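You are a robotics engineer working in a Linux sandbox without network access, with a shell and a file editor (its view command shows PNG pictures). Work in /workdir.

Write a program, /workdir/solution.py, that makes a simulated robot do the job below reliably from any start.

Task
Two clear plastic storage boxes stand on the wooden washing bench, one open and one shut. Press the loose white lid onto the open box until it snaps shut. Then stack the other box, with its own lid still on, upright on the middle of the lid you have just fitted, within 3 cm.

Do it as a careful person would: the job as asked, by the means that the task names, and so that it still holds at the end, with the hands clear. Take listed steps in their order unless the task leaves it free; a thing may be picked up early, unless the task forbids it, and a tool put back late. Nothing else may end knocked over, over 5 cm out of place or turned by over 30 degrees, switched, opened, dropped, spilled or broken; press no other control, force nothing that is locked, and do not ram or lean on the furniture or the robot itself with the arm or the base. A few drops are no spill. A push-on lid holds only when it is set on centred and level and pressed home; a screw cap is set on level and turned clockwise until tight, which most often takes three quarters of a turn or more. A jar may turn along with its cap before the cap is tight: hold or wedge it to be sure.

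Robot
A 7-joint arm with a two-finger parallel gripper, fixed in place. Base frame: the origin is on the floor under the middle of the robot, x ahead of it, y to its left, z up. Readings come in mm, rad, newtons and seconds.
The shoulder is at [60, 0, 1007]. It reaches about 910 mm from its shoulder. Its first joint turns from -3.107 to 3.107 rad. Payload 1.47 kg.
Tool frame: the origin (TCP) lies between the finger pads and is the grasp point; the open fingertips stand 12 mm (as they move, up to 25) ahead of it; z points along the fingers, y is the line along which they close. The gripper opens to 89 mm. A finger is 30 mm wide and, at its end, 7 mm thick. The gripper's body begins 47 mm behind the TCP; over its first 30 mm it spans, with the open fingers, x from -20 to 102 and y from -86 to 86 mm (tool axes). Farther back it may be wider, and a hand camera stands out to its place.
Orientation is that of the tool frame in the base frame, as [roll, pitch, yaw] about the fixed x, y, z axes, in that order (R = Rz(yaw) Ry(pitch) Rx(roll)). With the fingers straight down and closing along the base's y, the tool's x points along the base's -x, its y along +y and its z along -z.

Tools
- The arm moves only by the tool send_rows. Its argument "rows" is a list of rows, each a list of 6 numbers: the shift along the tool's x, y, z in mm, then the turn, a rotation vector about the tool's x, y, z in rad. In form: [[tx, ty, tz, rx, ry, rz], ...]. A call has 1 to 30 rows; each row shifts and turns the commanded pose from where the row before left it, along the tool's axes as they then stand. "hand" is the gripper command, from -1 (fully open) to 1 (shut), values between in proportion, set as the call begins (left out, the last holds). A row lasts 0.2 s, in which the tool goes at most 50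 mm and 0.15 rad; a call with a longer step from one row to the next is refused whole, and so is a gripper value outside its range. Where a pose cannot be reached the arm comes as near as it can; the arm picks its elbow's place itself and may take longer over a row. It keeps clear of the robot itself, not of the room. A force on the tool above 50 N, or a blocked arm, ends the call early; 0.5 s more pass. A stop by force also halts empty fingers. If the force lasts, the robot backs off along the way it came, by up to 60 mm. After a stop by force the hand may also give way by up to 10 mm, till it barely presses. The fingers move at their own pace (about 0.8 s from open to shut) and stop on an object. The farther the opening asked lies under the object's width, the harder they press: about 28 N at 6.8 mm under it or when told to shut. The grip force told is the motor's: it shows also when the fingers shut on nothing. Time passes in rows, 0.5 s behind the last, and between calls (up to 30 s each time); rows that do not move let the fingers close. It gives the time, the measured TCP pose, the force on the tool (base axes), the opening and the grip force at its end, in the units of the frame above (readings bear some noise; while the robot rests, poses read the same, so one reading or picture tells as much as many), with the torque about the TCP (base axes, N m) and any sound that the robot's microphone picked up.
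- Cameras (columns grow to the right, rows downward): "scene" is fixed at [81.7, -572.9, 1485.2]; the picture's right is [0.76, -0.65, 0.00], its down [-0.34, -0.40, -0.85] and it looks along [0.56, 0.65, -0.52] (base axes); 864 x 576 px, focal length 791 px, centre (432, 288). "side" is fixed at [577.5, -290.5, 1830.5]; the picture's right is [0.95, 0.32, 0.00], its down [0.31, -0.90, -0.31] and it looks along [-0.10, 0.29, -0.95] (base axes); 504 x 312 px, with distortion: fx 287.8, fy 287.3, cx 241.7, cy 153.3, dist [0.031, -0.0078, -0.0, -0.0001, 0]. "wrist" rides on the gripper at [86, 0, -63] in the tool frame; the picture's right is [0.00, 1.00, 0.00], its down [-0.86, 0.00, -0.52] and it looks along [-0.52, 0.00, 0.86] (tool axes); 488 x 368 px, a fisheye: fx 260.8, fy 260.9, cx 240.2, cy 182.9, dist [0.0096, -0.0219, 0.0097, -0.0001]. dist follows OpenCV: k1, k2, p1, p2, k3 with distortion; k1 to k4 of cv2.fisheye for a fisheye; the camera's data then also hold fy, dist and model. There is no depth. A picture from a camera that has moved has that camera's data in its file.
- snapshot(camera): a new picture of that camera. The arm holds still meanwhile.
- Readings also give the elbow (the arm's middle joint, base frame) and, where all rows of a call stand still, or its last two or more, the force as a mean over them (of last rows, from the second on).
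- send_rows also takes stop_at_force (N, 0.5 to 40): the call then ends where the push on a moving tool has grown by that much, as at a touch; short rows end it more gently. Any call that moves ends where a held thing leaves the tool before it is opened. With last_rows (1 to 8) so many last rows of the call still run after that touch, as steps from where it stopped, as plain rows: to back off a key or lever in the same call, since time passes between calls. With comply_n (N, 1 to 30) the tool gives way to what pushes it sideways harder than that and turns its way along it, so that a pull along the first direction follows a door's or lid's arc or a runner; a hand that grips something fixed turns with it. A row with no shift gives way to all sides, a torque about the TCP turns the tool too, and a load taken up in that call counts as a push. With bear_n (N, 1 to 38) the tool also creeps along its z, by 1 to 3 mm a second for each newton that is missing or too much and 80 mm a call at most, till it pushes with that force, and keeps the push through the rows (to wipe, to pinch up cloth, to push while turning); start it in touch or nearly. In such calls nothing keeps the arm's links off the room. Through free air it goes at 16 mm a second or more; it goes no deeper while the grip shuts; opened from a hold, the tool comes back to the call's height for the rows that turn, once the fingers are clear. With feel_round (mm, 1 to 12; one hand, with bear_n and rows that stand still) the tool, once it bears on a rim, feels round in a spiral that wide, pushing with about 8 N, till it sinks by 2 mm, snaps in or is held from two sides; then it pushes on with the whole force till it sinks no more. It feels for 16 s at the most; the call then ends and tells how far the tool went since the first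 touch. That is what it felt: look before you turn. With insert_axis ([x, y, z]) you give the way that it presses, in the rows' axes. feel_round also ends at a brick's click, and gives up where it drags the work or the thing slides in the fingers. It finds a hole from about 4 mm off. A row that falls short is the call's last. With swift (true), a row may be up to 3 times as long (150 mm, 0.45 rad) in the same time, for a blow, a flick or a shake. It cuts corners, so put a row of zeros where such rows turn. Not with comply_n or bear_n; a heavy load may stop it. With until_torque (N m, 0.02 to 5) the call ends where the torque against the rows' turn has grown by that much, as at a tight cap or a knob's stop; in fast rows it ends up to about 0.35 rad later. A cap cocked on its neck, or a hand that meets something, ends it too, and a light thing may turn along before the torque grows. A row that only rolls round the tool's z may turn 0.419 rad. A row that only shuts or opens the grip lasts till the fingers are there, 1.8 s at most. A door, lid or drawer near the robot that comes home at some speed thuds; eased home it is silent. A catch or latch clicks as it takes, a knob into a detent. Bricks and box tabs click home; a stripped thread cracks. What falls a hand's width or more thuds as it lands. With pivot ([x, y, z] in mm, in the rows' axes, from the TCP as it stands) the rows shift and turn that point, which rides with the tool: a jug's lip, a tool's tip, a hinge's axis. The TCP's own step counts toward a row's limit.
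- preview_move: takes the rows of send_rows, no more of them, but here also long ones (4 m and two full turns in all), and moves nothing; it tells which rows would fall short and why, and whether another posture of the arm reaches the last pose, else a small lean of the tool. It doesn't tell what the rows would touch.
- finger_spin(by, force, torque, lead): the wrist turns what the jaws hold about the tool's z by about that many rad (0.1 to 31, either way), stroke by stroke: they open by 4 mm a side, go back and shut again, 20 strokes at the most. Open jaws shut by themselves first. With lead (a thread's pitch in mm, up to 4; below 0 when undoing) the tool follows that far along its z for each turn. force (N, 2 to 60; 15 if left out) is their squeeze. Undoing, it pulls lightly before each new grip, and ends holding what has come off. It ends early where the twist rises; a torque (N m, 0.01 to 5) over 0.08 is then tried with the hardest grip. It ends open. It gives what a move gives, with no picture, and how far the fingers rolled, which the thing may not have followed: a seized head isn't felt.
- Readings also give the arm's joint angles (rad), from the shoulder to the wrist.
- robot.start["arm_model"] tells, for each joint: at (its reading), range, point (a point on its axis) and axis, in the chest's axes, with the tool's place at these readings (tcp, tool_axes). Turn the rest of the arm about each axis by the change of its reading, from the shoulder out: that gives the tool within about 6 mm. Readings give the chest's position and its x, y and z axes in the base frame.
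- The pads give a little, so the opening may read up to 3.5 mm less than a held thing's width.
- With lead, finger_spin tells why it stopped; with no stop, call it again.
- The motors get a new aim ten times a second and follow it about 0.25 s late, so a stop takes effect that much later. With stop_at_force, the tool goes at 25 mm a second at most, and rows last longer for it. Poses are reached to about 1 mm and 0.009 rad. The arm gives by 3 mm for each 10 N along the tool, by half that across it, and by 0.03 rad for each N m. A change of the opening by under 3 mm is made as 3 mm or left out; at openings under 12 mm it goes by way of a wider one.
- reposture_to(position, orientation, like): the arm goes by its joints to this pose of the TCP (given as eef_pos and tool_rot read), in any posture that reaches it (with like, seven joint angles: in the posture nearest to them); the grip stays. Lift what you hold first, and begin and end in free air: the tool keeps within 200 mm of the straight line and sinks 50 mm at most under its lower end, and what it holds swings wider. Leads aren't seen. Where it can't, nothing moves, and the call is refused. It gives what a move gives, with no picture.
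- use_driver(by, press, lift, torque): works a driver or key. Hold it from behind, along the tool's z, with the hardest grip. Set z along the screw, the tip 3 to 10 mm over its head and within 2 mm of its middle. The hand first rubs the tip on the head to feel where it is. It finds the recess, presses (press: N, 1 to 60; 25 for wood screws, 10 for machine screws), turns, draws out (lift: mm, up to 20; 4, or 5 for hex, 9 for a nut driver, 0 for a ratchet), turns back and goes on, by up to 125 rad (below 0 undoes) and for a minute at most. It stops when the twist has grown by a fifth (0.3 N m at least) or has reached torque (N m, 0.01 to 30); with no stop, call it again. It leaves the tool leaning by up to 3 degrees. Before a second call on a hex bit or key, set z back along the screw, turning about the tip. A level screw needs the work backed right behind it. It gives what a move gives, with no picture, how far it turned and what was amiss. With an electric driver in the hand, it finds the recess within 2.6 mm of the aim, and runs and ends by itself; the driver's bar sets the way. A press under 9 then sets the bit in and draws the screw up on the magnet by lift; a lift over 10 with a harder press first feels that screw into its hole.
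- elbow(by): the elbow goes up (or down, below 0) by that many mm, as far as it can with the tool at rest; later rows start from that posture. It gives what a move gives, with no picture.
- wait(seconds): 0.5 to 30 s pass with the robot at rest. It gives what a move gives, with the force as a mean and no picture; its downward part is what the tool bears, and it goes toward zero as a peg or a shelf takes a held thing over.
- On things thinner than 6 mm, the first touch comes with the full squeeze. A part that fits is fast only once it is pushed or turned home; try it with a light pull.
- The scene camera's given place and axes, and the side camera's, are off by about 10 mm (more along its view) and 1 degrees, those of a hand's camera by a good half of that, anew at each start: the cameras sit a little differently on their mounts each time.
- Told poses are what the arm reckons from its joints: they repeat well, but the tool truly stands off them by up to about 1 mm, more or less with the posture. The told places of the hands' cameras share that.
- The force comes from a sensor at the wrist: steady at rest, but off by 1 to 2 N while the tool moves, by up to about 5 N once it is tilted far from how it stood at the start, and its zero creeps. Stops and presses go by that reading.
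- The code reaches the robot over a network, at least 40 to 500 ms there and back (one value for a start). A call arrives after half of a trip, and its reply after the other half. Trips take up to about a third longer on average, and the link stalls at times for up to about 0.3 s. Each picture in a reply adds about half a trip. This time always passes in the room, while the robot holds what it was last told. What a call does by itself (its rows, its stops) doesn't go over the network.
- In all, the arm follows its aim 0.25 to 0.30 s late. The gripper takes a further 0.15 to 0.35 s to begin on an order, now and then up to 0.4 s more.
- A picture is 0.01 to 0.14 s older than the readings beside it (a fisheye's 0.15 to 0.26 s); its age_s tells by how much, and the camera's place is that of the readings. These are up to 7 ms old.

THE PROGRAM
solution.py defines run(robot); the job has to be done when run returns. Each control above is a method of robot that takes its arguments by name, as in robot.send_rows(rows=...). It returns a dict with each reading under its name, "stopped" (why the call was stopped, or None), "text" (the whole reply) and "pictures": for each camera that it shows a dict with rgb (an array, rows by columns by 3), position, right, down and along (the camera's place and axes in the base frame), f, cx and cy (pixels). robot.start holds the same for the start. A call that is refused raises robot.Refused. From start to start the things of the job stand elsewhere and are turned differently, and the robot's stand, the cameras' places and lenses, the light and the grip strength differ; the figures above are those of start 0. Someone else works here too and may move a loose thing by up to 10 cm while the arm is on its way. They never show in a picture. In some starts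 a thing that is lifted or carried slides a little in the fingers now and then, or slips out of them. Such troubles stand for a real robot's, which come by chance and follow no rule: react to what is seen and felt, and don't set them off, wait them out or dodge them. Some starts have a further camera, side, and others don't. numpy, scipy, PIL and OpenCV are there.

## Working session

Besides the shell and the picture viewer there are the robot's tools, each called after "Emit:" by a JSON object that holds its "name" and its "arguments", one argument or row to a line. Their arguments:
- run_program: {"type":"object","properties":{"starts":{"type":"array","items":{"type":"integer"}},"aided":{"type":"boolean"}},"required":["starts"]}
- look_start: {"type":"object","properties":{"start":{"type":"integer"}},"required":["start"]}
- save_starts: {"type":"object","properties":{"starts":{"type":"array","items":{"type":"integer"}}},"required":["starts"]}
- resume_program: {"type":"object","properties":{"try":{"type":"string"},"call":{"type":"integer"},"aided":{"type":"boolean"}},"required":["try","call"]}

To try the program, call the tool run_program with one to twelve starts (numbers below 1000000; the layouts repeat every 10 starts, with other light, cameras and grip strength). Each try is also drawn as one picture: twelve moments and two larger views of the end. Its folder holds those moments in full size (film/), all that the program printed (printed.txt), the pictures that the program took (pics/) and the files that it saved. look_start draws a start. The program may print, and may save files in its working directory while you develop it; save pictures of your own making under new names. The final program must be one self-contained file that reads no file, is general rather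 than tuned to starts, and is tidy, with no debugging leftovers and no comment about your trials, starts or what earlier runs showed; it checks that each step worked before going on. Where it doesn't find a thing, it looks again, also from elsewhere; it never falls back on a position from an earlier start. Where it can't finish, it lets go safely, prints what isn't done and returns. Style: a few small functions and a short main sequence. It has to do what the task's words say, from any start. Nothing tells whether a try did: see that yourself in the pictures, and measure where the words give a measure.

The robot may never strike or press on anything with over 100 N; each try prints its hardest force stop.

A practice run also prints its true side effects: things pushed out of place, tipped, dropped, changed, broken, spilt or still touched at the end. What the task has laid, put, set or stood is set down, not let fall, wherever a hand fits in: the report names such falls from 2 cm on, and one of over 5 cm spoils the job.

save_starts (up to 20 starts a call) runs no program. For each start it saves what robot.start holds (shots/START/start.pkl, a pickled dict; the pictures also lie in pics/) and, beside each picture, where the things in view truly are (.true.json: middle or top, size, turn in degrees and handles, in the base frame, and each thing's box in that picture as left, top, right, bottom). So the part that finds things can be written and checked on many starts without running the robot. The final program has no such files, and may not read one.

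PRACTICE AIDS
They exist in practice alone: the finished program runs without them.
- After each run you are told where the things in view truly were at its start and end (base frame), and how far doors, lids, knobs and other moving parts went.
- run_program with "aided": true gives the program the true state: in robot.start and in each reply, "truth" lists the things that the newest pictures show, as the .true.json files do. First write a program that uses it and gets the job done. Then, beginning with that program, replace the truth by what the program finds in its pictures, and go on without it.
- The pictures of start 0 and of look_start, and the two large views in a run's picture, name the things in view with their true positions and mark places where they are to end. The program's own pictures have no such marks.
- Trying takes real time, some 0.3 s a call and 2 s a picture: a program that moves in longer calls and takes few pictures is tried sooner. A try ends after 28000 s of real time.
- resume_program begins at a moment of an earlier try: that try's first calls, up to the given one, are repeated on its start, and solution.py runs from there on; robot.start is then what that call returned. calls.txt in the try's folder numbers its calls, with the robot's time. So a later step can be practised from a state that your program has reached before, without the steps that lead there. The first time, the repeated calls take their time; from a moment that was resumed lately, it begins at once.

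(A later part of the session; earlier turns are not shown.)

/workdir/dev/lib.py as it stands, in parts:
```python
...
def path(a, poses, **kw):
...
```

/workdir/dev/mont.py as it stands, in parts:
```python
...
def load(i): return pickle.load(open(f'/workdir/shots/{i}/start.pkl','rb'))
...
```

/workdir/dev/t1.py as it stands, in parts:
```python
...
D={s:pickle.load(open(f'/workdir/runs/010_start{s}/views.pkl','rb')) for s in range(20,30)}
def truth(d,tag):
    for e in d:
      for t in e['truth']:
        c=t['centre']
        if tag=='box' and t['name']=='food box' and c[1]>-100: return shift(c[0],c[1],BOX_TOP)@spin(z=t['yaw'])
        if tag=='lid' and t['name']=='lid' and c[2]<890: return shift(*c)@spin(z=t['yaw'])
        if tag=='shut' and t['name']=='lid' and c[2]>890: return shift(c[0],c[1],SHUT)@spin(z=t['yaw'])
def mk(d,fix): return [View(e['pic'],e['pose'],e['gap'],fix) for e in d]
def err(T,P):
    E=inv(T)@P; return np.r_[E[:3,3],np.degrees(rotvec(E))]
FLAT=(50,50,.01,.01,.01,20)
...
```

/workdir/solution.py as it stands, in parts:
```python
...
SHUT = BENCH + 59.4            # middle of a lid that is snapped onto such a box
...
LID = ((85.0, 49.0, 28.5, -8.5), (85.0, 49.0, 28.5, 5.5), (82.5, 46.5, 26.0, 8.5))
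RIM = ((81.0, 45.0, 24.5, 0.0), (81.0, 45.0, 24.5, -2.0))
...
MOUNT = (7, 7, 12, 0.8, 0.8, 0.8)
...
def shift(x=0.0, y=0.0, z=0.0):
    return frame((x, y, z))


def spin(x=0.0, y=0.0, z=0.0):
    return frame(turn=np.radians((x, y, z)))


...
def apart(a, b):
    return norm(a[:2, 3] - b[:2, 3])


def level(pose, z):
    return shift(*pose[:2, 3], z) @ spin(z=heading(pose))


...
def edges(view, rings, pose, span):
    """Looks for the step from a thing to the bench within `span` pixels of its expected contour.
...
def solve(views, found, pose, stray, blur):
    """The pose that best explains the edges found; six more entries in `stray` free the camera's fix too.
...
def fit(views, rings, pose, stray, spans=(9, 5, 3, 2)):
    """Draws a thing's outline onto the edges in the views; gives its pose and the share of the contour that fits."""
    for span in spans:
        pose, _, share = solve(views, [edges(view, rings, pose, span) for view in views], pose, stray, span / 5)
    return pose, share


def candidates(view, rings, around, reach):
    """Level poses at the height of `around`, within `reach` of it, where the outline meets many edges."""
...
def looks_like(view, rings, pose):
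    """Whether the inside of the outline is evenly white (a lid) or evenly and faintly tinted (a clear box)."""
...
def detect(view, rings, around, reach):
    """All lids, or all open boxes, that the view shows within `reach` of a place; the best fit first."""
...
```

```bash
cd /workdir && wc -l solution.py && cat solution.py
```

```text
739 solution.py
"""Snaps the loose lid onto the open box, then stacks the shut box on it.

Lid and box are wider than the jaws, so both are held by a pinch on the lid's raised rim. The lid is hooked over one
long edge of the box, swung down and pressed home. Things are found by fitting their outlines to wrist pictures.
Lengths are in mm, angles in degrees, poses are 4 x 4 matrices; a thing's x runs along it and its z points up.
"""
import cv2
import numpy as np
from numpy.linalg import inv, norm
from scipy.optimize import least_squares
from scipy.spatial.transform import Rotation

BENCH = 850.0                  # height of the bench top
BOX_TOP = BENCH + 61.0         # rim of a box on the bench
SHUT = BENCH + 59.4            # middle of a lid that is snapped onto such a box
SEATED = SHUT + 1.3            # middle of a lid that sits on the box but is not yet pressed home
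LOOSE = BENCH + 13.0           # middle of a lid on the bench
STOREY = 64.0                  # from one lid to the next in the stack
RECESS = 4.5                   # floor of a lid's recess, over the lid's middle
TIP = 25.0                     # fingertips ahead of the TCP when the jaws are nearly shut
AJAR = 32.0                    # opening of the jaws round a rim
REACH = 645.0                  # farthest from the shoulder's axis that the upright tool works
TRIES = 8

# Outlines: rings of (half length, half width, corner radius, height). A box's frame lies in the plane of its rim.
LID = ((85.0, 49.0, 28.5, -8.5), (85.0, 49.0, 28.5, 5.5), (82.5, 46.5, 26.0, 8.5))
RIM = ((81.0, 45.0, 24.5, 0.0), (81.0, 45.0, 24.5, -2.0))

# How far a fit may stray from its first guess: three shifts, three turns.
FREE = (30, 30, 30, 15, 15, 15)
FLAT = (30, 30, 0.01, 0.01, 0.01, 15)
MOUNT = (7, 7, 12, 0.8, 0.8, 0.8)

# Places over the bench from which things are searched for.
LOOKOUTS = ((660, -270), (660, 0), (660, 290), (760, 150), (560, 400), (740, 400),
            (540, 140), (540, -140), (760, -150), (560, -400))


class Setback(Exception):
    """A step did not work; the scene has to be looked at anew."""


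# ------------------------------------------------------------------ poses

def frame(place=(0, 0, 0), turn=(0, 0, 0)):
    pose = np.eye(4)
    pose[:3, :3], pose[:3, 3] = Rotation.from_rotvec(turn).as_matrix(), place
    return pose


def shift(x=0.0, y=0.0, z=0.0):
    return frame((x, y, z))


def spin(x=0.0, y=0.0, z=0.0):
    return frame(turn=np.radians((x, y, z)))


def rotvec(pose):
    return Rotation.from_matrix(pose[:3, :3]).as_rotvec()


def apply(pose, points):
    return points @ pose[:3, :3].T + pose[:3, 3]


def wrap(angle):
    return (angle + 180) % 360 - 180


def heading(pose):
    return np.degrees(np.arctan2(pose[1, 0], pose[0, 0]))


def bearing(pose):
    return np.degrees(np.arctan2(pose[1, 3], pose[0, 3] - 60))


def roll(tool):
    """The tool's heading against the arm's; the wrist's stop lies near 180."""
    return wrap(heading(tool) - bearing(tool))


def radius(pose):
    return np.hypot(pose[0, 3] - 60, pose[1, 3])


def tilt(pose):
    return np.degrees(np.arccos(min(1.0, pose[2, 2])))


def apart(a, b):
    return norm(a[:2, 3] - b[:2, 3])


def level(pose, z):
    return shift(*pose[:2, 3], z) @ spin(z=heading(pose))


def outline(rings, spacing=5.0):
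    """Points [ring, station, xyz] round a rounded rectangle, and the outward normal at each station."""
    a, b, r, _ = rings[0]
    along = np.linspace(-1, 1, int(2 * (a - r) / spacing) + 2)[1:-1]
    across = np.linspace(-1, 1, int(2 * (b - r) / spacing) + 2)[1:-1]
    arc = np.linspace(0, np.pi / 2, int(1.57 * r / spacing) + 2)
    half = ([(1, v, 0) for v in across] + [(1, 1, t) for t in arc]
            + [(-u, 1, np.pi / 2) for u in along] + [(-1, 1, np.pi / 2 + t) for t in arc])
    u, v, t = np.array(half + [(-u, -v, t + np.pi) for u, v, t in half]).T
    points = [np.column_stack([u * (a - r) + r * np.cos(t), v * (b - r) + r * np.sin(t), 0 * t + z])
              for a, b, r, z in rings]
    return np.array(points), np.column_stack([np.cos(t), np.sin(t), 0 * t])


def beyond(rings, x, y):
    """How far points, given in a thing's frame, lie outside its outline."""
    a, b, r, _ = rings[0]
    return np.hypot(np.maximum(abs(x) - a + r, 0), np.maximum(abs(y) - b + r, 0)) - r


def room(points, others):
    """The least distance, seen from above, between the points and any of the other things."""
    return min(beyond(LID, *apply(inv(level(other, 0)), points).T[:2]).min() for other in others)


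def way_is_clear(start, end, others, margin):
    """Whether a thing can go straight from one pose to another, keeping its first heading."""
    points = apply(start, outline(LID)[0][0])
    margin = min(margin, room(points, others) - 1)
    return all(room(points + u * (end[:3, 3] - start[:3, 3]), others) > margin for u in np.linspace(0, 1, 12))


DOWN = spin(x=180)


# ------------------------------------------------------------------ seeing

def camera_pose(picture):
    pose = shift(*picture["position"])
    axes = np.column_stack([picture[key] for key in ("right", "down", "along")])
    pose[:3, :3] = Rotation.from_matrix(axes).as_matrix()
    return pose


def sample(image, pixels):
    flat = pixels.reshape(len(pixels), -1, 2).astype(np.float32)
    return cv2.remap(image, flat, None, cv2.INTER_LINEAR).reshape(pixels.shape[:-1])


class View:
    """A picture of the wrist camera. `fix` is the camera's true pose as seen from its told one."""

    def __init__(self, picture, tool, gap, fix):
        self.picture, self.told, self.fix = picture, camera_pose(picture), fix
        red, _, self.blue = np.float32(picture["rgb"]).transpose(2, 0, 1) + 12
        self.greyness = np.log(self.blue) - 0.7 * np.log(red)
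        rows, cols = np.indices(red.shape)
        self.free = np.uint8(255 * (np.hypot(cols - picture["cx"], rows - picture["cy"]) < 1.02 * picture["f"]))
        fingers = [(TIP, gap / 2 + 7), (-22, gap / 2 + 20), (-47, 75)]
        for part in (fingers[:2], fingers[1:]):
            corners = np.array([(x, side * y, z) for z, y in part for x in (-16, 16) for side in (-1, 1)])
            self.hide(apply(tool, corners), 20 if np.allclose(fix, np.eye(4)) else 5)

    def project(self, points, fix=None):
        pic = self.picture
        p = apply(inv(self.told @ (self.fix if fix is None else fix)), points)
        off = np.hypot(p[..., 0], p[..., 1]) + 1e-9
        angle = np.arctan2(off, p[..., 2])
        bent = angle * (1 + sum(k * np.minimum(angle, 1.3) ** (2 * i + 2) for i, k in enumerate(pic["dist"])))
        return p[..., :2] * (bent / off)[..., None] * (pic["f"], pic["fy"]) + (pic["cx"], pic["cy"])

    def hide(self, points, margin):
        hull = cv2.convexHull(np.int32(self.project(points).reshape(-1, 2)))
        cv2.fillConvexPoly(self.free, hull, 0)
        cv2.polylines(self.free, [hull], True, 0, 2 * margin)

    def shows(self, pixels):
        return sample(self.free, pixels) == 255


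def edges(view, rings, pose, span):
    """Looks for the step from a thing to the bench within `span` pixels of its expected contour.

    Gives the contour's points (thing's frame), the pixels found, their normals, and how many were in view."""
    points, normals = outline(rings)
    pixels = view.project(apply(pose, points))
    tangent = view.project(apply(pose, points[0] + np.cross((0, 0, 1), normals))) - pixels[0]
    tangent /= norm(tangent, axis=1, keepdims=True)
    out = np.column_stack([-tangent[:, 1], tangent[:, 0]])
    stations = np.arange(len(out))
    outermost = (pixels * out).sum(2).argmax(0), stations
    points, pixels = points[outermost], pixels[outermost]
    steps = np.arange(-span - 1.5, span + 2, 0.5)
    grid = (pixels[:, None, None] + steps[:, None, None] * out[:, None, None]
            + np.arange(-2, 3)[:, None] * tangent[:, None, None])
    profile = sample(np.sqrt(view.blue) / 10 if rings is LID else view.greyness, grid).mean(2)
    drop, steps = profile[:, :-4] - profile[:, 4:], steps[2:-2]
    best = (drop * (1 - 0.3 * (steps / span) ** 2))[:, 1:-1].argmax(1) + 1
    before, peak, after = (drop[stations, best + k] for k in (-1, 0, 1))
    found = steps[best] + np.clip(0.25 * (after - before) / np.maximum(2 * peak - before - after, 1e-6), -0.5, 0.5)
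    seen = view.shows(grid).all((1, 2))
    good = seen & (peak > 0.04)
    return points[good], (pixels + found[:, None] * out)[good], out[good], seen.sum()


def solve(views, found, pose, stray, blur):
    """The pose that best explains the edges found; six more entries in `stray` free the camera's fix too.

    Gives the pose, the fix and the share of the visible contour that lies on an edge."""
    scale = np.array(stray) * np.resize([1, 1, 1] + [np.pi / 180] * 3, len(stray))

    def unpack(x):
        d = x * scale
        return pose @ frame(d[:3], d[3:6]), frame(d[6:9], d[9:]) if len(d) > 6 else None

    def misses(x):
        moved, fix = unpack(x)
        return np.concatenate([((view.project(apply(moved, points), fix) - pixels) * out).sum(1)
                               for view, (points, pixels, out, _) in zip(views, found)])

    def cost(x):
        miss = misses(x) / blur
        return np.r_[blur * np.sign(miss) * np.sqrt(np.log1p(miss * miss)), x]

    x = least_squares(cost, np.zeros(len(scale)), x_scale="jac", max_nfev=15).x
    return (*unpack(x), (abs(misses(x)) < 1).sum() / max(sum(f[3] for f in found), 25 * len(views)))


def fit(views, rings, pose, stray, spans=(9, 5, 3, 2)):
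    """Draws a thing's outline onto the edges in the views; gives its pose and the share of the contour that fits."""
    for span in spans:
        pose, _, share = solve(views, [edges(view, rings, pose, span) for view in views], pose, stray, span / 5)
    return pose, share


def candidates(view, rings, around, reach):
    """Level poses at the height of `around`, within `reach` of it, where the outline meets many edges."""
    cell = 3.0
    span = np.arange(-reach - 100, reach + 100, cell)
    x, y = np.meshgrid(around[0, 3] + span, around[1, 3] + span)
    pixels = view.project(np.dstack([x, y, 0 * x + around[2, 3]]))
    free = cv2.erode(np.float32(view.shows(pixels)), np.ones((3, 3)))
    slope = np.gradient(cv2.GaussianBlur(sample(view.greyness, pixels), (0, 0), 1.2))
    slope = slope * free / np.maximum(np.hypot(*slope), 0.04)
    u, v = np.meshgrid(*[np.arange(-32, 33) * cell] * 2)
    yaws, scores = np.arange(0, 180, 5), []
    for c, s in zip(np.cos(np.radians(yaws)), np.sin(np.radians(yaws))):
        inside = np.gradient(np.float32(1 / (1 + np.exp(beyond(rings, c * u + s * v, c * v - s * u) / 1.5))))
        weight = np.hypot(*inside)
        match = sum(cv2.filter2D(image, -1, kernel) for image, kernel in zip(slope, inside))
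        scores.append(match / np.maximum(cv2.filter2D(free, -1, weight), 0.75 * weight.sum()))
    score, best = np.max(scores, 0), np.argmax(scores, 0)
    score[np.hypot(x - around[0, 3], y - around[1, 3]) > reach] = 0
    found = []
    while len(found) < 8 and score.max() > 0.3:
        at = np.unravel_index(score.argmax(), score.shape)
        found.append(shift(x[at], y[at], around[2, 3]) @ spin(z=yaws[best[at]]))
        score[np.hypot(x - x[at], y - y[at]) < 40] = 0
    return found


def looks_like(view, rings, pose):
    """Whether the inside of the outline is evenly white (a lid) or evenly and faintly tinted (a clear box)."""
    def tones(where):
        pixels = view.project(apply(pose, outline(where)[0].reshape(-1, 3)))
        return np.log(sample(view.blue, pixels)[view.shows(pixels)])

    inner, outer = tones(((66, 30, 15, 0), (55, 18, 10, 0), (42, 6, 5, 0))), tones(((105, 69, 45, 0),))
    if min(len(inner), len(outer)) < 10:
        return False
    lighter, spread = np.median(inner) - np.percentile(outer, 35), np.subtract(*np.percentile(inner, (85, 15)))
    return spread < 0.5 and (lighter > 0.55) == (rings is LID)


def detect(view, rings, around, reach):
    """All lids, or all open boxes, that the view shows within `reach` of a place; the best fit first."""
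    found = []
    for guess in candidates(view, rings, around, reach):
        if any(apart(guess, pose) < 60 for pose, _ in found):
            continue
        for lean in [spin()] if rings is RIM else [spin(), spin(x=30), spin(x=-30), spin(y=20), spin(y=-20)]:
            if rings is LID and not looks_like(view, LID, guess):
                break
            pose, share = (fit([view], LID, guess @ lean, FREE, (20, 14, 9, 5, 3, 2)) if rings is LID
                           else fit([view], RIM, guess, FLAT, (6, 4, 3, 2)))
            if share > 0.75 and BENCH - 25 < pose[2, 3] < BENCH + 170 and looks_like(view, rings, pose):
                found.append((pose, share))
                break
    return [pose for pose, _ in sorted(found, key=lambda entry: -entry[1])]


# ------------------------------------------------------------------ moving

class Arm:
    def __init__(self, robot):
        self.robot, self.now, self.sounds = robot, robot.start, ""
        self.mount = inv(self.pose) @ camera_pose(robot.start["pictures"]["wrist"])
        self.fix = np.eye(4)
        self.grip = None         # the tool's pose in the frame of the lid that it holds

    @property
    def pose(self):
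        pose = shift(*self.now["eef_pos"])
        pose[:3, :3] = Rotation.from_euler("xyz", self.now["tool_rot"]).as_matrix()
        return pose

    @property
    def held(self):
        return self.pose @ inv(self.grip)

    def send(self, rows, **options):
        """Gives True if all rows ran."""
        self.now = self.robot.send_rows(rows=rows, **options)
        self.sounds += str(self.now.get("heard", ""))
        if self.grip is not None and self.now["finger_gap"] < 6:
            raise Setback("the load slipped out of the fingers")
        return not self.now["stopped"]

    def follow(self, poses, **options):
        steps = [inv(a) @ b for a, b in zip([self.pose] + poses, poses)]
        rows = [np.r_[step[:3, 3], rotvec(step)].tolist() for step in steps]
        return all(self.send(rows[k:k + 30], **options) for k in range(0, len(rows), 30))

    def line(self, goal, step):
        """Poses on the straight way to the goal, rolling the way round that avoids the wrist's stop."""
        start = self.pose
        turn = roll(goal) - roll(start) + bearing(goal) - bearing(start)
        lean, way = rotvec(inv(start) @ spin(z=-turn) @ goal), goal[:3, 3] - start[:3, 3]
        count = int(max(norm(way) / step, (abs(np.radians(turn)) + norm(lean)) / 0.12)) + 1
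        poses = []
        for u in np.arange(1, count + 1) / count:
            poses.append(spin(z=u * turn) @ start @ frame(turn=u * lean))
            poses[-1][:3, 3] = start[:3, 3] + u * way
        return poses

    def move(self, goal, step=35, **options):
        if not self.follow(self.line(goal, step) + [goal], **options):
            raise Setback("the arm was stopped on its way: " + self.now["stopped"])
< truncated lines 340-416 >
...s=None, others=()):
    """Finds a thing near the guess, or else anywhere on the bench, but not where one of the others is."""
    pose, view = (None, None) if guess is None else inspect(arm, rings, guess, others)
    sightings = sweep(arm, rings, BOX_TOP if rings is RIM else BENCH + 40)
    while pose is None:
        guess = next((seen for seen in sightings if all(apart(seen, o) > 110 for o in others)), None)
        if guess is None:
            raise Setback("the open box was not found" if rings is RIM else "a lid was not found")
        pose, view = inspect(arm, rings, guess, others)
    return pose, view


def calibrate(arm, shut, loose):
    """Finds the wrist camera's true pose from views of the shut box's lid; gives that lid's pose."""
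    shut, _ = locate(arm, LID, shut, [loose])
    views, found = [], []
    for distance, turn, lean in ((300, 0, 21), (190, -70, 18), (190, 0, 42), (190, 70, 18)):
        view = arm.look_at(shut, distance, turn, lean)
        for pose in detect(view, LID, shut, 50)[:1]:
            pose = pose @ spin(z=180 * (pose[:3, 0] @ shut[:3, 0] < 0))
            views.append(view)
            found.append(edges(view, LID, pose, 2))
    if len(views) < 4:
        raise Setback("the shut box was not seen from all sides")
    for blur in (10, 2, 0.5):
        shut, fix, share = solve(views, found, level(shut, SHUT), FLAT + MOUNT, blur)
    print("CAL", fix[:3, 3], np.degrees(rotvec(fix)), share)  # DEV
    if share < 0.8:
        raise Setback("the views of the shut box do not agree")
    arm.fix = fix
    return shut


# ------------------------------------------------------------------ handling

def rim_grip(side):
    """The tool's pose, in a lid's frame, when it pinches the middle of one long rim."""
    return shift(0, 42.5 * side, RECESS + TIP) @ DOWN


def strain(tool):
    """How awkward a tool pose is for the arm."""
    return 3 * max(0, radius(tool) - 610) + 30 * max(0, abs(roll(tool)) - 135)


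def in_reach(thing):
    return min(radius(thing @ rim_grip(side)) for side in (-1, 1)) < REACH


def choose_grip(lid, goal, others):
    """Which way round to take the lid and to set it down, and by which rim. Gives lid, goal and side."""
    def cost(choice):
        lid, goal, side = choice
        take, put = lid @ rim_grip(side), goal @ rim_grip(side)
        finger = apply(lid, np.array([(x, 65.0 * side, 0) for x in (-20, 20)]))
        cramped = room(finger, others) < 20 and take[2, 3] < BOX_TOP + TIP
        return (strain(take) + strain(put) + radius(put) - 2 * take[2, 3] + 1000 * cramped
                + 0.3 * abs(roll(put) - roll(take)))

    return min(((lid @ spin(z=a), goal @ spin(z=b), side) for a in (0, 180) for b in (0, 180) for side in (-1, 1)),
               key=cost)


def draw_near(arm, thing, rings, others):
    """Slides a thing that stands too far off into reach, by a leaning pinch on the rim that points at the robot."""
    moves = [spin(z=angle) @ shift(-way) @ spin(z=-angle) for way in range(20, 320, 10) for angle in range(-50, 60, 10)]
    for margin in (50, 25, 0):
        free = [move for move in moves if in_reach(shift(25) @ move @ thing) and (move @ thing)[0, 3] > 540
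                and way_is_clear(thing, move @ thing, others, margin)]
        if free:
            break
    else:
        raise Setback("there is no free place within reach")
    length, width = np.subtract(rings[0][:2], 6.5 if rings is LID else 4)
    walls = [thing @ spin(z=turn) @ shift(y=side * (length if turn % 180 else width))
             for turn in (0, 90, 180, 270) for side in (-1, 1)]
    wall = min((wall for wall in walls if abs(roll(wall)) < 55), key=radius)
    tool = wall @ shift(z=RECESS + 4 if rings is LID else -12) @ DOWN @ spin(y=25) @ shift(z=-TIP)
    arm.move(shift(z=50) @ tool, hand=1 - AJAR / 44.4)
    arm.move(shift(z=10 if rings is LID else 25) @ tool)
    if arm.touch(tool) != (rings is LID):
        raise Setback("the rim was not where it was seen")
    arm.jaws(0)
    if arm.now["finger_gap"] > 3:
        arm.move(free[0] @ shift(z=1) @ arm.pose, step=12)
    arm.jaws(AJAR)
    arm.move(shift(z=50) @ arm.pose)


def pick(arm, lid, side, view):
    """Pinches a lid's rim after a last look from right above it; gives the lid's pose as found."""
    arm.move(lid @ shift(z=45) @ rim_grip(side), hand=1 - AJAR / 44.4)
    close = arm.look()
    seen, share = fit([close], LID, lid, FREE)
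    if share < 0.7 or apart(seen, lid) > 8:
        raise Setback("the lid is no longer where it was")
    lid, _ = fit([view, close], LID, seen, FREE, (3, 2))
    log(arm, "pick", lid, share)  # DEV
    arm.move(lid @ shift(z=9) @ rim_grip(side))
    arm.touch(lid @ shift(z=-4) @ rim_grip(side))
    depth = (inv(lid @ rim_grip(side)) @ arm.pose)[2, 3]
    arm.jaws(0)
    print("GRIP", round(depth, 1), arm.now["finger_gap"], arm.now["grip_force"])  # DEV
    if not 9 < arm.now["finger_gap"] < 15 or depth < -3:
        raise Setback("the fingers missed the rim")
    arm.grip = rim_grip(side)
    return lid


def carry(arm, goal, clear, others):
    """Takes the held thing to a pose: low over the bench while the way is free, then at the height `clear`."""
    start = arm.held
    arm.move(shift(z=22) @ arm.pose, step=12)
    if apart(start, goal) > 240 and tilt(start) < 10:
        stage = level(goal, arm.held[2, 3])
        stage[:2, 3] += (start[:2, 3] - goal[:2, 3]) * 215 / apart(start, goal)
        if way_is_clear(start, stage, others, 60):
            arm.move(stage @ arm.grip, step=25)
    arm.rise(arm.pose[2, 3] + clear - arm.held[2, 3])
    arm.move(shift(z=max(0, arm.held[2, 3] - goal[2, 3])) @ goal @ arm.grip, step=25)
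    if arm.held[2, 3] > goal[2, 3] + 3:
        arm.move(goal @ arm.grip)


def peek(arm, rings, target):
    """With a load in hand over the target: measures how the load sits in the fingers and where the target is now."""
    view = arm.look()
    held, share = fit([view], LID, arm.held, (5, 2, 3, 8, 5, 2), (14, 9, 5, 3, 2))
    slide = inv(arm.held) @ held
    print("HELD", slide[:3, 3], np.degrees(rotvec(slide)), round(share, 2))  # DEV
    if share < 0.6 or tilt(slide) > 8:
        raise Setback("the load has slid in the fingers")
    arm.grip = inv(held) @ arm.pose
    view.hide(apply(held, outline(LID)[0]), 4)
    seen, share = fit([view], rings, target, (4, 4, 0.01, 0.01, 0.01, 0.5), (7, 5, 3, 2))
    log(arm, "peek", seen, share, (inv(target) @ seen)[:3, 3], heading(inv(target) @ seen))  # DEV
    if share < 0.7 or apart(seen, target) > 5:
        raise Setback("the box is no longer where it was")
    return seen


def let_go(arm):
    arm.jaws(AJAR - 6)
    arm.move(arm.pose @ shift(z=-30), step=15)


def set_down(arm, place):
    """Lowers the held thing until it is borne, and lets go."""
    arm.move(shift(z=9) @ place @ arm.grip, step=15)
    if not arm.touch(shift(z=-7) @ place @ arm.grip, 1.5):
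        raise Setback("there is nothing under the load")
    print("SET", round(arm.held[2, 3] - place[2, 3], 1))  # DEV
    let_go(arm)


def hinged(box, side, angle, push, lift):
    """The lid's pose when it is tipped about the gripped edge, pushed that far past the box's rim and lifted."""
    return box @ shift(0, side * (45 - push), lift) @ spin(x=-side * angle) @ shift(0, -side * 45.5, -0.3)


def hook_on(arm, box, side):
    """Lowers the gripped edge outside the rim, pushes it home against the box and swings the lid level."""
    arm.move(hinged(box, side, 14, -15, 24) @ arm.grip, step=20)
    if not arm.follow(arm.line(hinged(box, side, 14, -15, 3) @ arm.grip, 4), stop_at_force=3):
        raise Setback("the lid met the box too early")
    slide = [hinged(box, side, 14, push, 3) for push in np.linspace(-13, 3, 9)]
    swing = [hinged(box, side, 14 * (1 - u), 3 + 2.5 * u, 3 - 1.5 * u) for u in np.linspace(0.1, 1, 10)]
    arm.follow([pose @ arm.grip for pose in slide + swing])
    log(arm, "hooked")  # DEV
    let_go(arm)


def press_home(arm, lid):
    """Presses on the lid with shut fingers, harder and harder, until it snaps; gives True if it did."""
    lid = level(lid, SEATED)
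    attitude = spin(z=bearing(lid)) @ DOWN
    for along in (0, 45, -45):
        tool = shift(*apply(lid, np.array([along, 0, RECESS + TIP]))) @ attitude
        arm.move(shift(z=12) @ tool, hand=1)
        if not arm.touch(shift(z=-5) @ tool, 1.5) or arm.pose[2, 3] > tool[2, 3] + 2:
            break
        print("PRESS", round(arm.pose[2, 3] - tool[2, 3], 1), end=" ")  # DEV
        for force in (15, 24, 31, 38, 38):
            if "snap" not in arm.sounds:
                arm.send([[0] * 6] * 8, bear_n=force)
                print(force, end=" ")  # DEV
        print(arm.sounds)  # DEV
        arm.move(shift(z=35) @ arm.pose, step=10)
        if "snap" in arm.sounds:
            break
    return "snap" in arm.sounds


# ------------------------------------------------------------------ the job

class Job:
    """The steps of the job, and where each thing was last known to be."""

    def __init__(self, arm):
        self.arm = arm
        self.lid = self.shut = self.box = None      # the loose lid, the shut box's lid, the open box's rim
        self.load = self.origin = None              # name of what the hand took last, and a free place for it

    def survey(self):
        self.lid, shut = find_lids(self.arm)
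        self.shut = calibrate(self.arm, shut, self.lid)
        self.box, _ = locate(self.arm, RIM, others=[self.lid, self.shut])

    def fetch(self, name, goal, others, beside):
        """Finds the named lid and takes it; gives the goal, turned to suit the grip, and the side gripped."""
        lid, view = locate(self.arm, LID, getattr(self, name), [beside])
        setattr(self, name, lid)
        log(self.arm, "found " + name, lid)  # DEV
        if not in_reach(lid):
            draw_near(self.arm, lid, LID, others)
            raise Setback("it had to be drawn nearer first")
        lid, goal, side = choose_grip(lid, goal, others)
        lid = pick(self.arm, lid, side, view)
        if self.load != name or room(apply(lid, outline(LID)[0][0]), others) > 20:
            self.load, self.origin = name, lid
        return goal, side

    def place_lid(self):
        arm = self.arm
        if apart(self.lid, self.box) > 130:
            self.box, _ = locate(arm, RIM, self.box, [self.shut])
            log(arm, "box", self.box)  # DEV
            if not in_reach(self.box):
                draw_near(arm, self.box, RIM, [self.lid, self.shut])
                raise Setback("the open box had to be drawn nearer first")
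        box, side = self.fetch("lid", self.box, [self.box, self.shut], self.shut)
        carry(arm, hinged(box, side, 25, 35, 35), BOX_TOP + 40, [self.shut])
        self.box = peek(arm, RIM, box)
        hook_on(arm, self.box, side)
        self.lid = level(self.box, SEATED)

    def lid_is_seated(self):
        if apart(self.lid, self.box) > 130:
            return False
        self.lid, _ = locate(self.arm, LID, self.lid, [self.shut])
        log(self.arm, "seated?", self.lid)  # DEV
        return tilt(self.lid) < 3 and abs(self.lid[2, 3] - SEATED) < 4

    def close_box(self):
        if not self.lid_is_seated():
            self.place_lid()
            if not self.lid_is_seated():
                raise Setback("the lid is not seated")
        self.box = level(self.lid, BOX_TOP)
        if not press_home(self.arm, self.lid):
            self.place_lid()
            raise Setback("the lid did not snap and was set on anew")

    def is_stacked(self):
        if apart(self.shut, self.lid) > 130:
            return False
        top, _ = inspect(self.arm, LID, level(self.shut, SHUT + STOREY))
        log(self.arm, "stacked?", top)  # DEV
        if top is None or top[2, 3] < SHUT + STOREY - 10:
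            return False
        self.shut = top
        return apart(top, self.lid) < 12 and tilt(top) < 6

    def stack(self):
        arm = self.arm
        if self.is_stacked():
            return
        if self.shut[2, 3] < SHUT + 40 or apart(self.shut, self.lid) > 60:
            self.lid = level(locate(arm, LID, self.lid, [self.shut])[0], SHUT)
        if not in_reach(self.lid):
            draw_near(arm, self.lid, LID, [self.shut])
            raise Setback("the lower box had to be drawn nearer first")
        lower, side = self.fetch("shut", self.lid, [self.lid], self.lid if self.shut[2, 3] < SHUT + 40 else shift())
        carry(arm, hinged(shift(z=STOREY) @ lower, side, 10, 20, 18), SHUT + STOREY + 22, [shift()])
        self.lid = peek(arm, LID, lower)
        set_down(arm, shift(z=STOREY) @ self.lid)
        self.shut = shift(z=STOREY) @ self.lid
        if not self.is_stacked():
            raise Setback("the box does not stand on the middle of the lid")

    def recover(self):
        """Sets down what is still held, notes where the load went, and lifts the hand clear."""
        arm = self.arm
        try:
            if arm.grip is not None and arm.now["finger_gap"] >= 6:
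                arm.move(shift(z=10) @ arm.pose)
                home = min((self.origin @ spin(z=turn) for turn in (0, 180)), key=lambda pose: strain(pose @ arm.grip))
                arm.move(level(home, arm.held[2, 3] + 5) @ arm.grip, step=25)
                set_down(arm, home)
                setattr(self, self.load, home)
        except Setback as setback:
            print("While setting down:", setback)
        if arm.grip is not None:
            setattr(self, self.load, level(arm.held, LOOSE if self.load == "lid" else SHUT))
        arm.jaws(AJAR)
        arm.follow(arm.line(shift(z=40) @ arm.pose, 20))

    def achieve(self, step):
        for _ in range(TRIES):
            try:
                step()
                return True
            except (Setback, self.arm.robot.Refused) as setback:
                print(f"{step.__name__}: {setback}")
                log(self.arm, "setback")  # DEV
                self.recover()
        return False


def run(robot):
    arm = Arm(robot)
    job = Job(arm)
    arm.unfold()
    if not (job.achieve(job.survey) and job.achieve(job.close_box)):
        print("Not done: the lid is not snapped on, and the boxes are not stacked.")
    elif not job.achieve(job.stack):
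        print("Not done: the lid is on, but the boxes are not stacked.")
    else:
        print("Done: the lid has snapped shut and the other box stands on its middle.")
    arm.follow(arm.line(arm.vantage(shift(560, arm.pose[1, 3], BENCH), 420), 35))


np.set_printoptions(precision=1, suppress=True, linewidth=200)  # DEV
def log(arm, tag, pose=None, *more):  # DEV
    things = [t for t in arm.now.get("truth", []) if t["name"] in ("lid", "food box") and apart(shift(*t["centre"]), arm.pose) < 200]  # DEV
    print(f"{arm.now['t']:.0f}s", tag, "" if pose is None else np.r_[pose[:3, 3], heading(pose), tilt(pose)], *[np.round(m, 2) for m in more], *[(t["name"][0], *map(int, t["centre"]), int(t["yaw"]), t["tilt"]) for t in things])  # DEV
```

```bash
cd /workdir && cat dev/t4.py && cat dev/t1.py && cat dev/tile.py && ls runs | tail -30
```

```text
import pickle,time
exec(open('/workdir/solution.py').read())
src=open('/workdir/dev/t1.py').read(); exec(src[src.index('D={'):src.index('FLAT=')])
for s,d in D.items():
    TT={k:truth(d,k) for k in('box','lid','shut')}
    V=mk(d[9:12]+d[:1],np.eye(4)); F=[]; VV=[]
    for v in V:
        for P in detect(v,LID,TT['shut'],50)[:1]:
            P=P@spin(z=180*(P[:3,0]@TT['shut'][:3,0]<0)); F.append(edges(v,LID,P,2)); VV.append(v)
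    P=TT['shut']
    for blur in(10,2,.5): P,fix,q=solve(VV,F,level(P,SHUT),FLAT+MOUNT,blur)
    out=[];t0=time.time()
    for i,v in enumerate(mk(d,fix)):
        c=shift(*d[i]['pic']['position']); o=''
        for rg,z in((LID,890),(RIM,911)):
            for P in detect(v,rg,shift(c[0,3],c[1,3],z),300 if i<3 else 130):
                k=[k for k,T in TT.items() if apart(T,P)<15]; k=k[0] if k else '?'
                o+=k[0] if (k=='box')==(rg is RIM) and k!='?' else f'!{k}{rg is LID}{P[:3,3]}'
        out.append(o or '-')
    print(s,len(VV),round(q,2),err(np.eye(4),fix),' '.join(out),round(time.time()-t0))
import pickle,sys
exec(open('/workdir/dev/geo.py').read()+open('/workdir/dev/vis.py').read())
np.set_printoptions(precision=1, suppress=True, linewidth=170)
D={s:pickle.load(open(f'/workdir/runs/010_start{s}/views.pkl','rb')) for s in range(20,30)}
def truth(d,tag):
    for e in d:
      for t in e['truth']:
        c=t['centre']
        if tag=='box' and t['name']=='food box' and c[1]>-100: return shift(c[0],c[1],BOX_TOP)@spin(z=t['yaw'])
        if tag=='lid' and t['name']=='lid' and c[2]<890: return shift(*c)@spin(z=t['yaw'])
        if tag=='shut' and t['name']=='lid' and c[2]>890: return shift(c[0],c[1],SHUT)@spin(z=t['yaw'])
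def mk(d,fix): return [View(e['pic'],e['pose'],e['gap'],fix) for e in d]
def err(T,P):
    E=inv(T)@P; return np.r_[E[:3,3],np.degrees(rotvec(E))]
FLAT=(50,50,.01,.01,.01,20)
if __name__=='__main__':
  for s,d in D.items():
    M=inv(d[0]['pose'])@camera_pose(d[0]['pic'])
    V=mk(d[9:12]+d[:1],np.eye(4)); T=truth(d[9:],'shut')
    for v in V: pass
    P,q,w,fix=fit(V,LID,T,FLAT,spans=(14,14,9,5,3,2),mount=True)
    print(s,M[:3,3],round(np.degrees(np.arccos(M[2,2])),1),'fix',err(np.eye(4),fix),'shut',err(T,P)[[0,1,5]],round(q,2),round(w,2))
    T=truth(d[6:],'lid');P,q,w,_=fit(mk(d[6:9],fix),LID,T); print('     lid',err(T,P),round(q,2),end='')
    T=truth(d[3:],'box');P,q,w,_=fit(mk(d[3:6],fix),RIM,T,FLAT,spans=(7,4,3,2)); print('  box',err(T,P)[[0,1,5]],round(q,2))
import sys,cv2,numpy as np
out,sc,cols=sys.argv[1],float(sys.argv[2]),int(sys.argv[3])
ims=[cv2.imread(f) for f in sys.argv[4:]]
h,w=ims[0].shape[:2]
ims=[cv2.resize(i,(int(w*sc),int(h*sc)),interpolation=cv2.INTER_CUBIC if sc>1 else cv2.INTER_AREA) for i in ims]
while len(ims)%cols: ims.append(ims[0]*0)
cv2.imwrite(out,np.vstack([np.hstack(ims[k:k+cols]) for k in range(0,len(ims),cols)]))
002_start0
003_start0
004_start0
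005_start0
006_start0
007_start0
008_start0
009_start0
010_start20
010_start21
010_start22
010_start23
010_start24
010_start25
010_start26
010_start27
010_start28
010_start29
```

```bash
cd /workdir && sed -n 336,420p solution.py
```

```text
        if not self.follow(self.line(goal, step) + [goal], **options):
            raise Setback("the arm was stopped on its way: " + self.now["stopped"])

    def touch(self, goal, force=1.0):
        """Creeps towards the goal; gives True if it met something on the way."""
        return not self.follow(self.line(goal, 1.2), stop_at_force=force)

    def rise(self, z):
        if self.pose[2, 3] < z:
            self.move(shift(z=z - self.pose[2, 3]) @ self.pose)

    def jaws(self, opening):
        self.grip = None
        self.send([[0] * 6], hand=1 - opening / 44.4)

    def look(self):
        self.send([[0] * 6])
        picture = self.robot.snapshot(camera="wrist")["pictures"]["wrist"]
        return View(picture, self.pose, self.now["finger_gap"], self.fix)

    def vantage(self, target, distance, turn=0, lean=21):
        """The tool pose from which the camera sees the target clear of the fingers."""
        attitude = spin(z=bearing(target)) @ spin(y=-lean) @ spin(z=turn) @ DOWN
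        spot = apply(self.mount @ self.fix, distance * np.array([0, -0.174, 0.985]))
        return shift(*target[:3, 3]) @ attitude @ shift(*-spot)

    def look_at(self, target, distance, turn=0, lean=21):
        goal = self.vantage(target, distance, turn, lean + max(0, radius(target) - 720) / 8)
        self.rise(min(goal[2, 3], BENCH + 140))
        self.move(goal, hand=1)
        return self.look()

    def unfold(self):
        """Takes the posture with the elbow up and the wrist in the middle of its range."""
        goal = self.vantage(shift(*LOOKOUTS[0], BENCH), 420)
        try:
            self.now = self.robot.reposture_to(
                position=goal[:3, 3].tolist(), like=[np.radians(bearing(goal)), 0, 0, 1.7, 0, 1.2, 0],
                orientation=Rotation.from_matrix(goal[:3, :3]).as_euler("xyz").tolist())
        except self.robot.Refused:
            self.move(self.pose @ spin(z=-90 * np.sign(self.now["joint angles"][6])))


# ------------------------------------------------------------------ finding

def sweep(arm, rings, z):
    """Yields what is seen of a kind of thing from one lookout after another."""
    for x, y in LOOKOUTS:
        yield from detect(arm.look_at(shift(x, y, BENCH), 420), rings, shift(x, y, z), 300)


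def find_lids(arm):
    """The loose lid and the lid of the shut box."""
    lids = []
    for pose in sweep(arm, LID, BENCH + 40):
        if all(apart(pose, lid) > 110 for lid in lids):
            lids.append(pose)
        if len(lids) > 1 and np.ptp([lid[2, 3] for lid in lids]) > 25:
            lids.sort(key=lambda lid: lid[2, 3])
            return lids[0], lids[-1]
    raise Setback("the two lids were not found")


def inspect(arm, rings, guess, others=()):
    """Looks closely at a thing that should be near the guess; gives its pose, or None, and the last view."""
    for distance, turn, reach in ((210, 0, 130), (340, 30, 220), (210, 0, 130), (210, -30, 130), (210, 0, 130)):
        view = arm.look_at(guess, distance, turn)
        found = [pose for pose in detect(view, rings, guess, reach) if all(apart(pose, o) > 40 for o in others)]
        if found:
            pose = min(found, key=lambda pose: apart(pose, guess))
            if distance < 300 and apart(pose, guess) < 40:
                return pose, view
            guess = pose
        elif distance > 300:
            break
    return None, view


def locate(arm, rings, guess=None, others=()):
    """Finds a thing near the guess, or else anywhere on the bench, but not where one of the others is."""
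    pose, view = (None, None) if guess is None else inspect(arm, rings, guess, others)
    sightings = sweep(arm, rings, BOX_TOP if rings is RIM else BENCH + 40)
    while pose is None:
        guess = next((seen for seen in sightings if all(apart(seen, o) > 110 for o in others)), None)
        if guess is None:
```

```bash
cd /workdir && cat > dev/t5.py <<'EOF'
import pickle,time
exec(open('/workdir/solution.py').read())
src=open('/workdir/dev/t1.py').read(); exec(src[src.index('D={'):src.index('FLAT=')])
import os
FIX={}
if os.path.exists('dev/fix.pkl'): FIX=pickle.load(open('dev/fix.pkl','rb'))
for s,d in D.items():
    TT={k:truth(d,k) for k in('box','lid','shut')}
    if s not in FIX:
        V=mk(d[9:12]+d[:1],np.eye(4)); F=[]; VV=[]
        for v in V:
            for P in detect(v,LID,TT['shut'],50)[:1]:
                P=P@spin(z=180*(P[:3,0]@TT['shut'][:3,0]<0)); F.append(edges(v,LID,P,2)); VV.append(v)
        P=TT['shut']
        for blur in(10,2,.5): P,fix,q=solve(VV,F,level(P,SHUT),FLAT+MOUNT,blur)
        FIX[s]=fix
    fix=FIX[s]
    T=truth(d[3:],'box')
    for i in (1,2,3,4,5):
        v=mk(d[i:i+1],fix)[0]
        T=truth(d[i:],'box')
        C=candidates(v,RIM,T,130)
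        c=[g for g in C if apart(g,T)<20]
        P0,q0=fit([v],RIM,T,FLAT,(6,4,3,2))
        if not c: print(s,i,'no cand',len(C),round(q0,2)); continue
        P,q=fit([v],RIM,c[0],FLAT,(6,4,3,2))
        print(s,i,len(C),err(T,c[0])[[0,1,5]],round(q,2),round(q0,2),looks_like(v,RIM,P),'cam',round(apart(shift(*d[i]['pic']['position']),T)))
pickle.dump(FIX,open('dev/fix.pkl','wb'))
EOF
python3 dev/t5.py
```

```text
20 1 8 [   2.2    8.3 -179. ] 0.76 0.76 True cam 273
20 2 1 [  -3.4    6.2 -174. ] 0.92 0.92 True cam 73
20 3 6 [  -1.3    0.6 -179. ] 0.55 0.57 True cam 35
20 4 4 [  -2.4    3.4 -179. ] 0.81 0.81 True cam 34
20 5 7 [  -2.4    3.4 -179. ] 0.53 0.53 True cam 35
21 1 3 [  -1.4   -0.  -178. ] 1.0 1.0 True cam 162
21 2 5 [  -3.6    2.  -178. ] 0.9 0.9 True cam 124
21 3 8 [  -1.4   -0.  -178. ] 0.62 0.6 True cam 35
21 4 8 [  -1.4   -0.  -178. ] 0.79 0.79 True cam 35
21 5 8 [   0.6    2.1 -178. ] 0.6 0.61 True cam 36
22 1 7 [-1.4  1.8  1. ] 0.98 0.97 True cam 267
22 2 3 [-3.2 -4.7 -4. ] 0.95 1.0 True cam 47
22 3 5 [-0.8 -1.2  1. ] 0.55 0.54 True cam 36
22 4 4 [-0.8 -1.2  1. ] 0.69 0.69 True cam 35
22 5 5 [-0.8 -1.2  1. ] 0.56 0.51 True cam 35
23 1 7 [ -0.1 -13.   -3. ] 0.88 0.88 True cam 386
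23 2 4 [ 2.3 -3.9  2. ] 1.0 1.0 True cam 121
23 3 8 [-0.3 -2.2  2. ] 0.61 0.61 True cam 34
23 4 7 [ 2.3 -3.9  2. ] 0.82 0.86 True cam 35
23 5 8 [ 2.3 -3.9  2. ] 0.51 0.51 True cam 35
24 1 7 [  0.9   4.  179. ] 0.94 0.94 True cam 338
24 2 no cand 0 0.08
24 3 8 [ -0.5   1.3 179. ] 0.67 0.67 True cam 35
24 4 5 [  2.2   0.  179. ] 0.61 0.61 True cam 35
24 5 7 [  2.2   0.  179. ] 0.93 0.93 True cam 36
25 1 8 [  -2.7    5.8 -179. ] 1.0 1.0 True cam 326
25 2 no cand 1 0.68
25 3 8 [  -1.2   -0.7 -179. ] 0.61 0.61 True cam 35
25 4 4 [  -0.5    2.2 -179. ] 0.64 0.64 True cam 36
25 5 8 [  -0.5    2.2 -179. ] 0.48 0.48 True cam 35
26 1 6 [-0.9  5.3  1. ] 1.0 1.0 True cam 328
26 2 3 [-2.9 -2.9  1. ] 1.0 1.0 True cam 68
26 3 5 [-0.3 -1.4  1. ] 0.77 0.75 True cam 34
26 4 4 [-0.3 -1.4  1. ] 0.73 0.73 True cam 34
26 5 4 [-4.5 -0.3  1. ] 0.67 0.65 True cam 35
27 1 8 [   2.3   -1.6 -179. ] 0.83 0.81 True cam 225
27 2 8 [  -1.2    0.8 -179. ] 0.88 0.88 True cam 205
27 3 8 [   1.8    1.4 -179. ] 0.68 0.68 True cam 36
27 4 8 [  -1.2    0.8 -179. ] 0.77 0.77 True cam 36
27 5 8 [   1.8    1.4 -179. ] 0.8 0.79 True cam 35
28 1 5 [  1.9   3.6 178. ] 0.98 0.98 True cam 135
28 2 7 [  1.9   3.6 178. ] 0.83 0.85 True cam 179
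28 3 6 [  1.9   3.6 178. ] 0.86 0.86 True cam 33
28 4 6 [ -0.1   1.4 178. ] 0.8 0.8 True cam 35
28 5 7 [  4.2   1.6 178. ] 0.75 0.75 True cam 35
29 1 8 [ 3.7 -2.5  2. ] 1.0 1.0 True cam 308
29 2 no cand 0 0.08
29 3 7 [1.1 0.9 2. ] 0.54 0.55 True cam 34
29 4 6 [4.1 0.4 2. ] 0.71 0.71 True cam 33
29 5 8 [ 3.7 -2.5  2. ] 0.51 0.46 True cam 35
```

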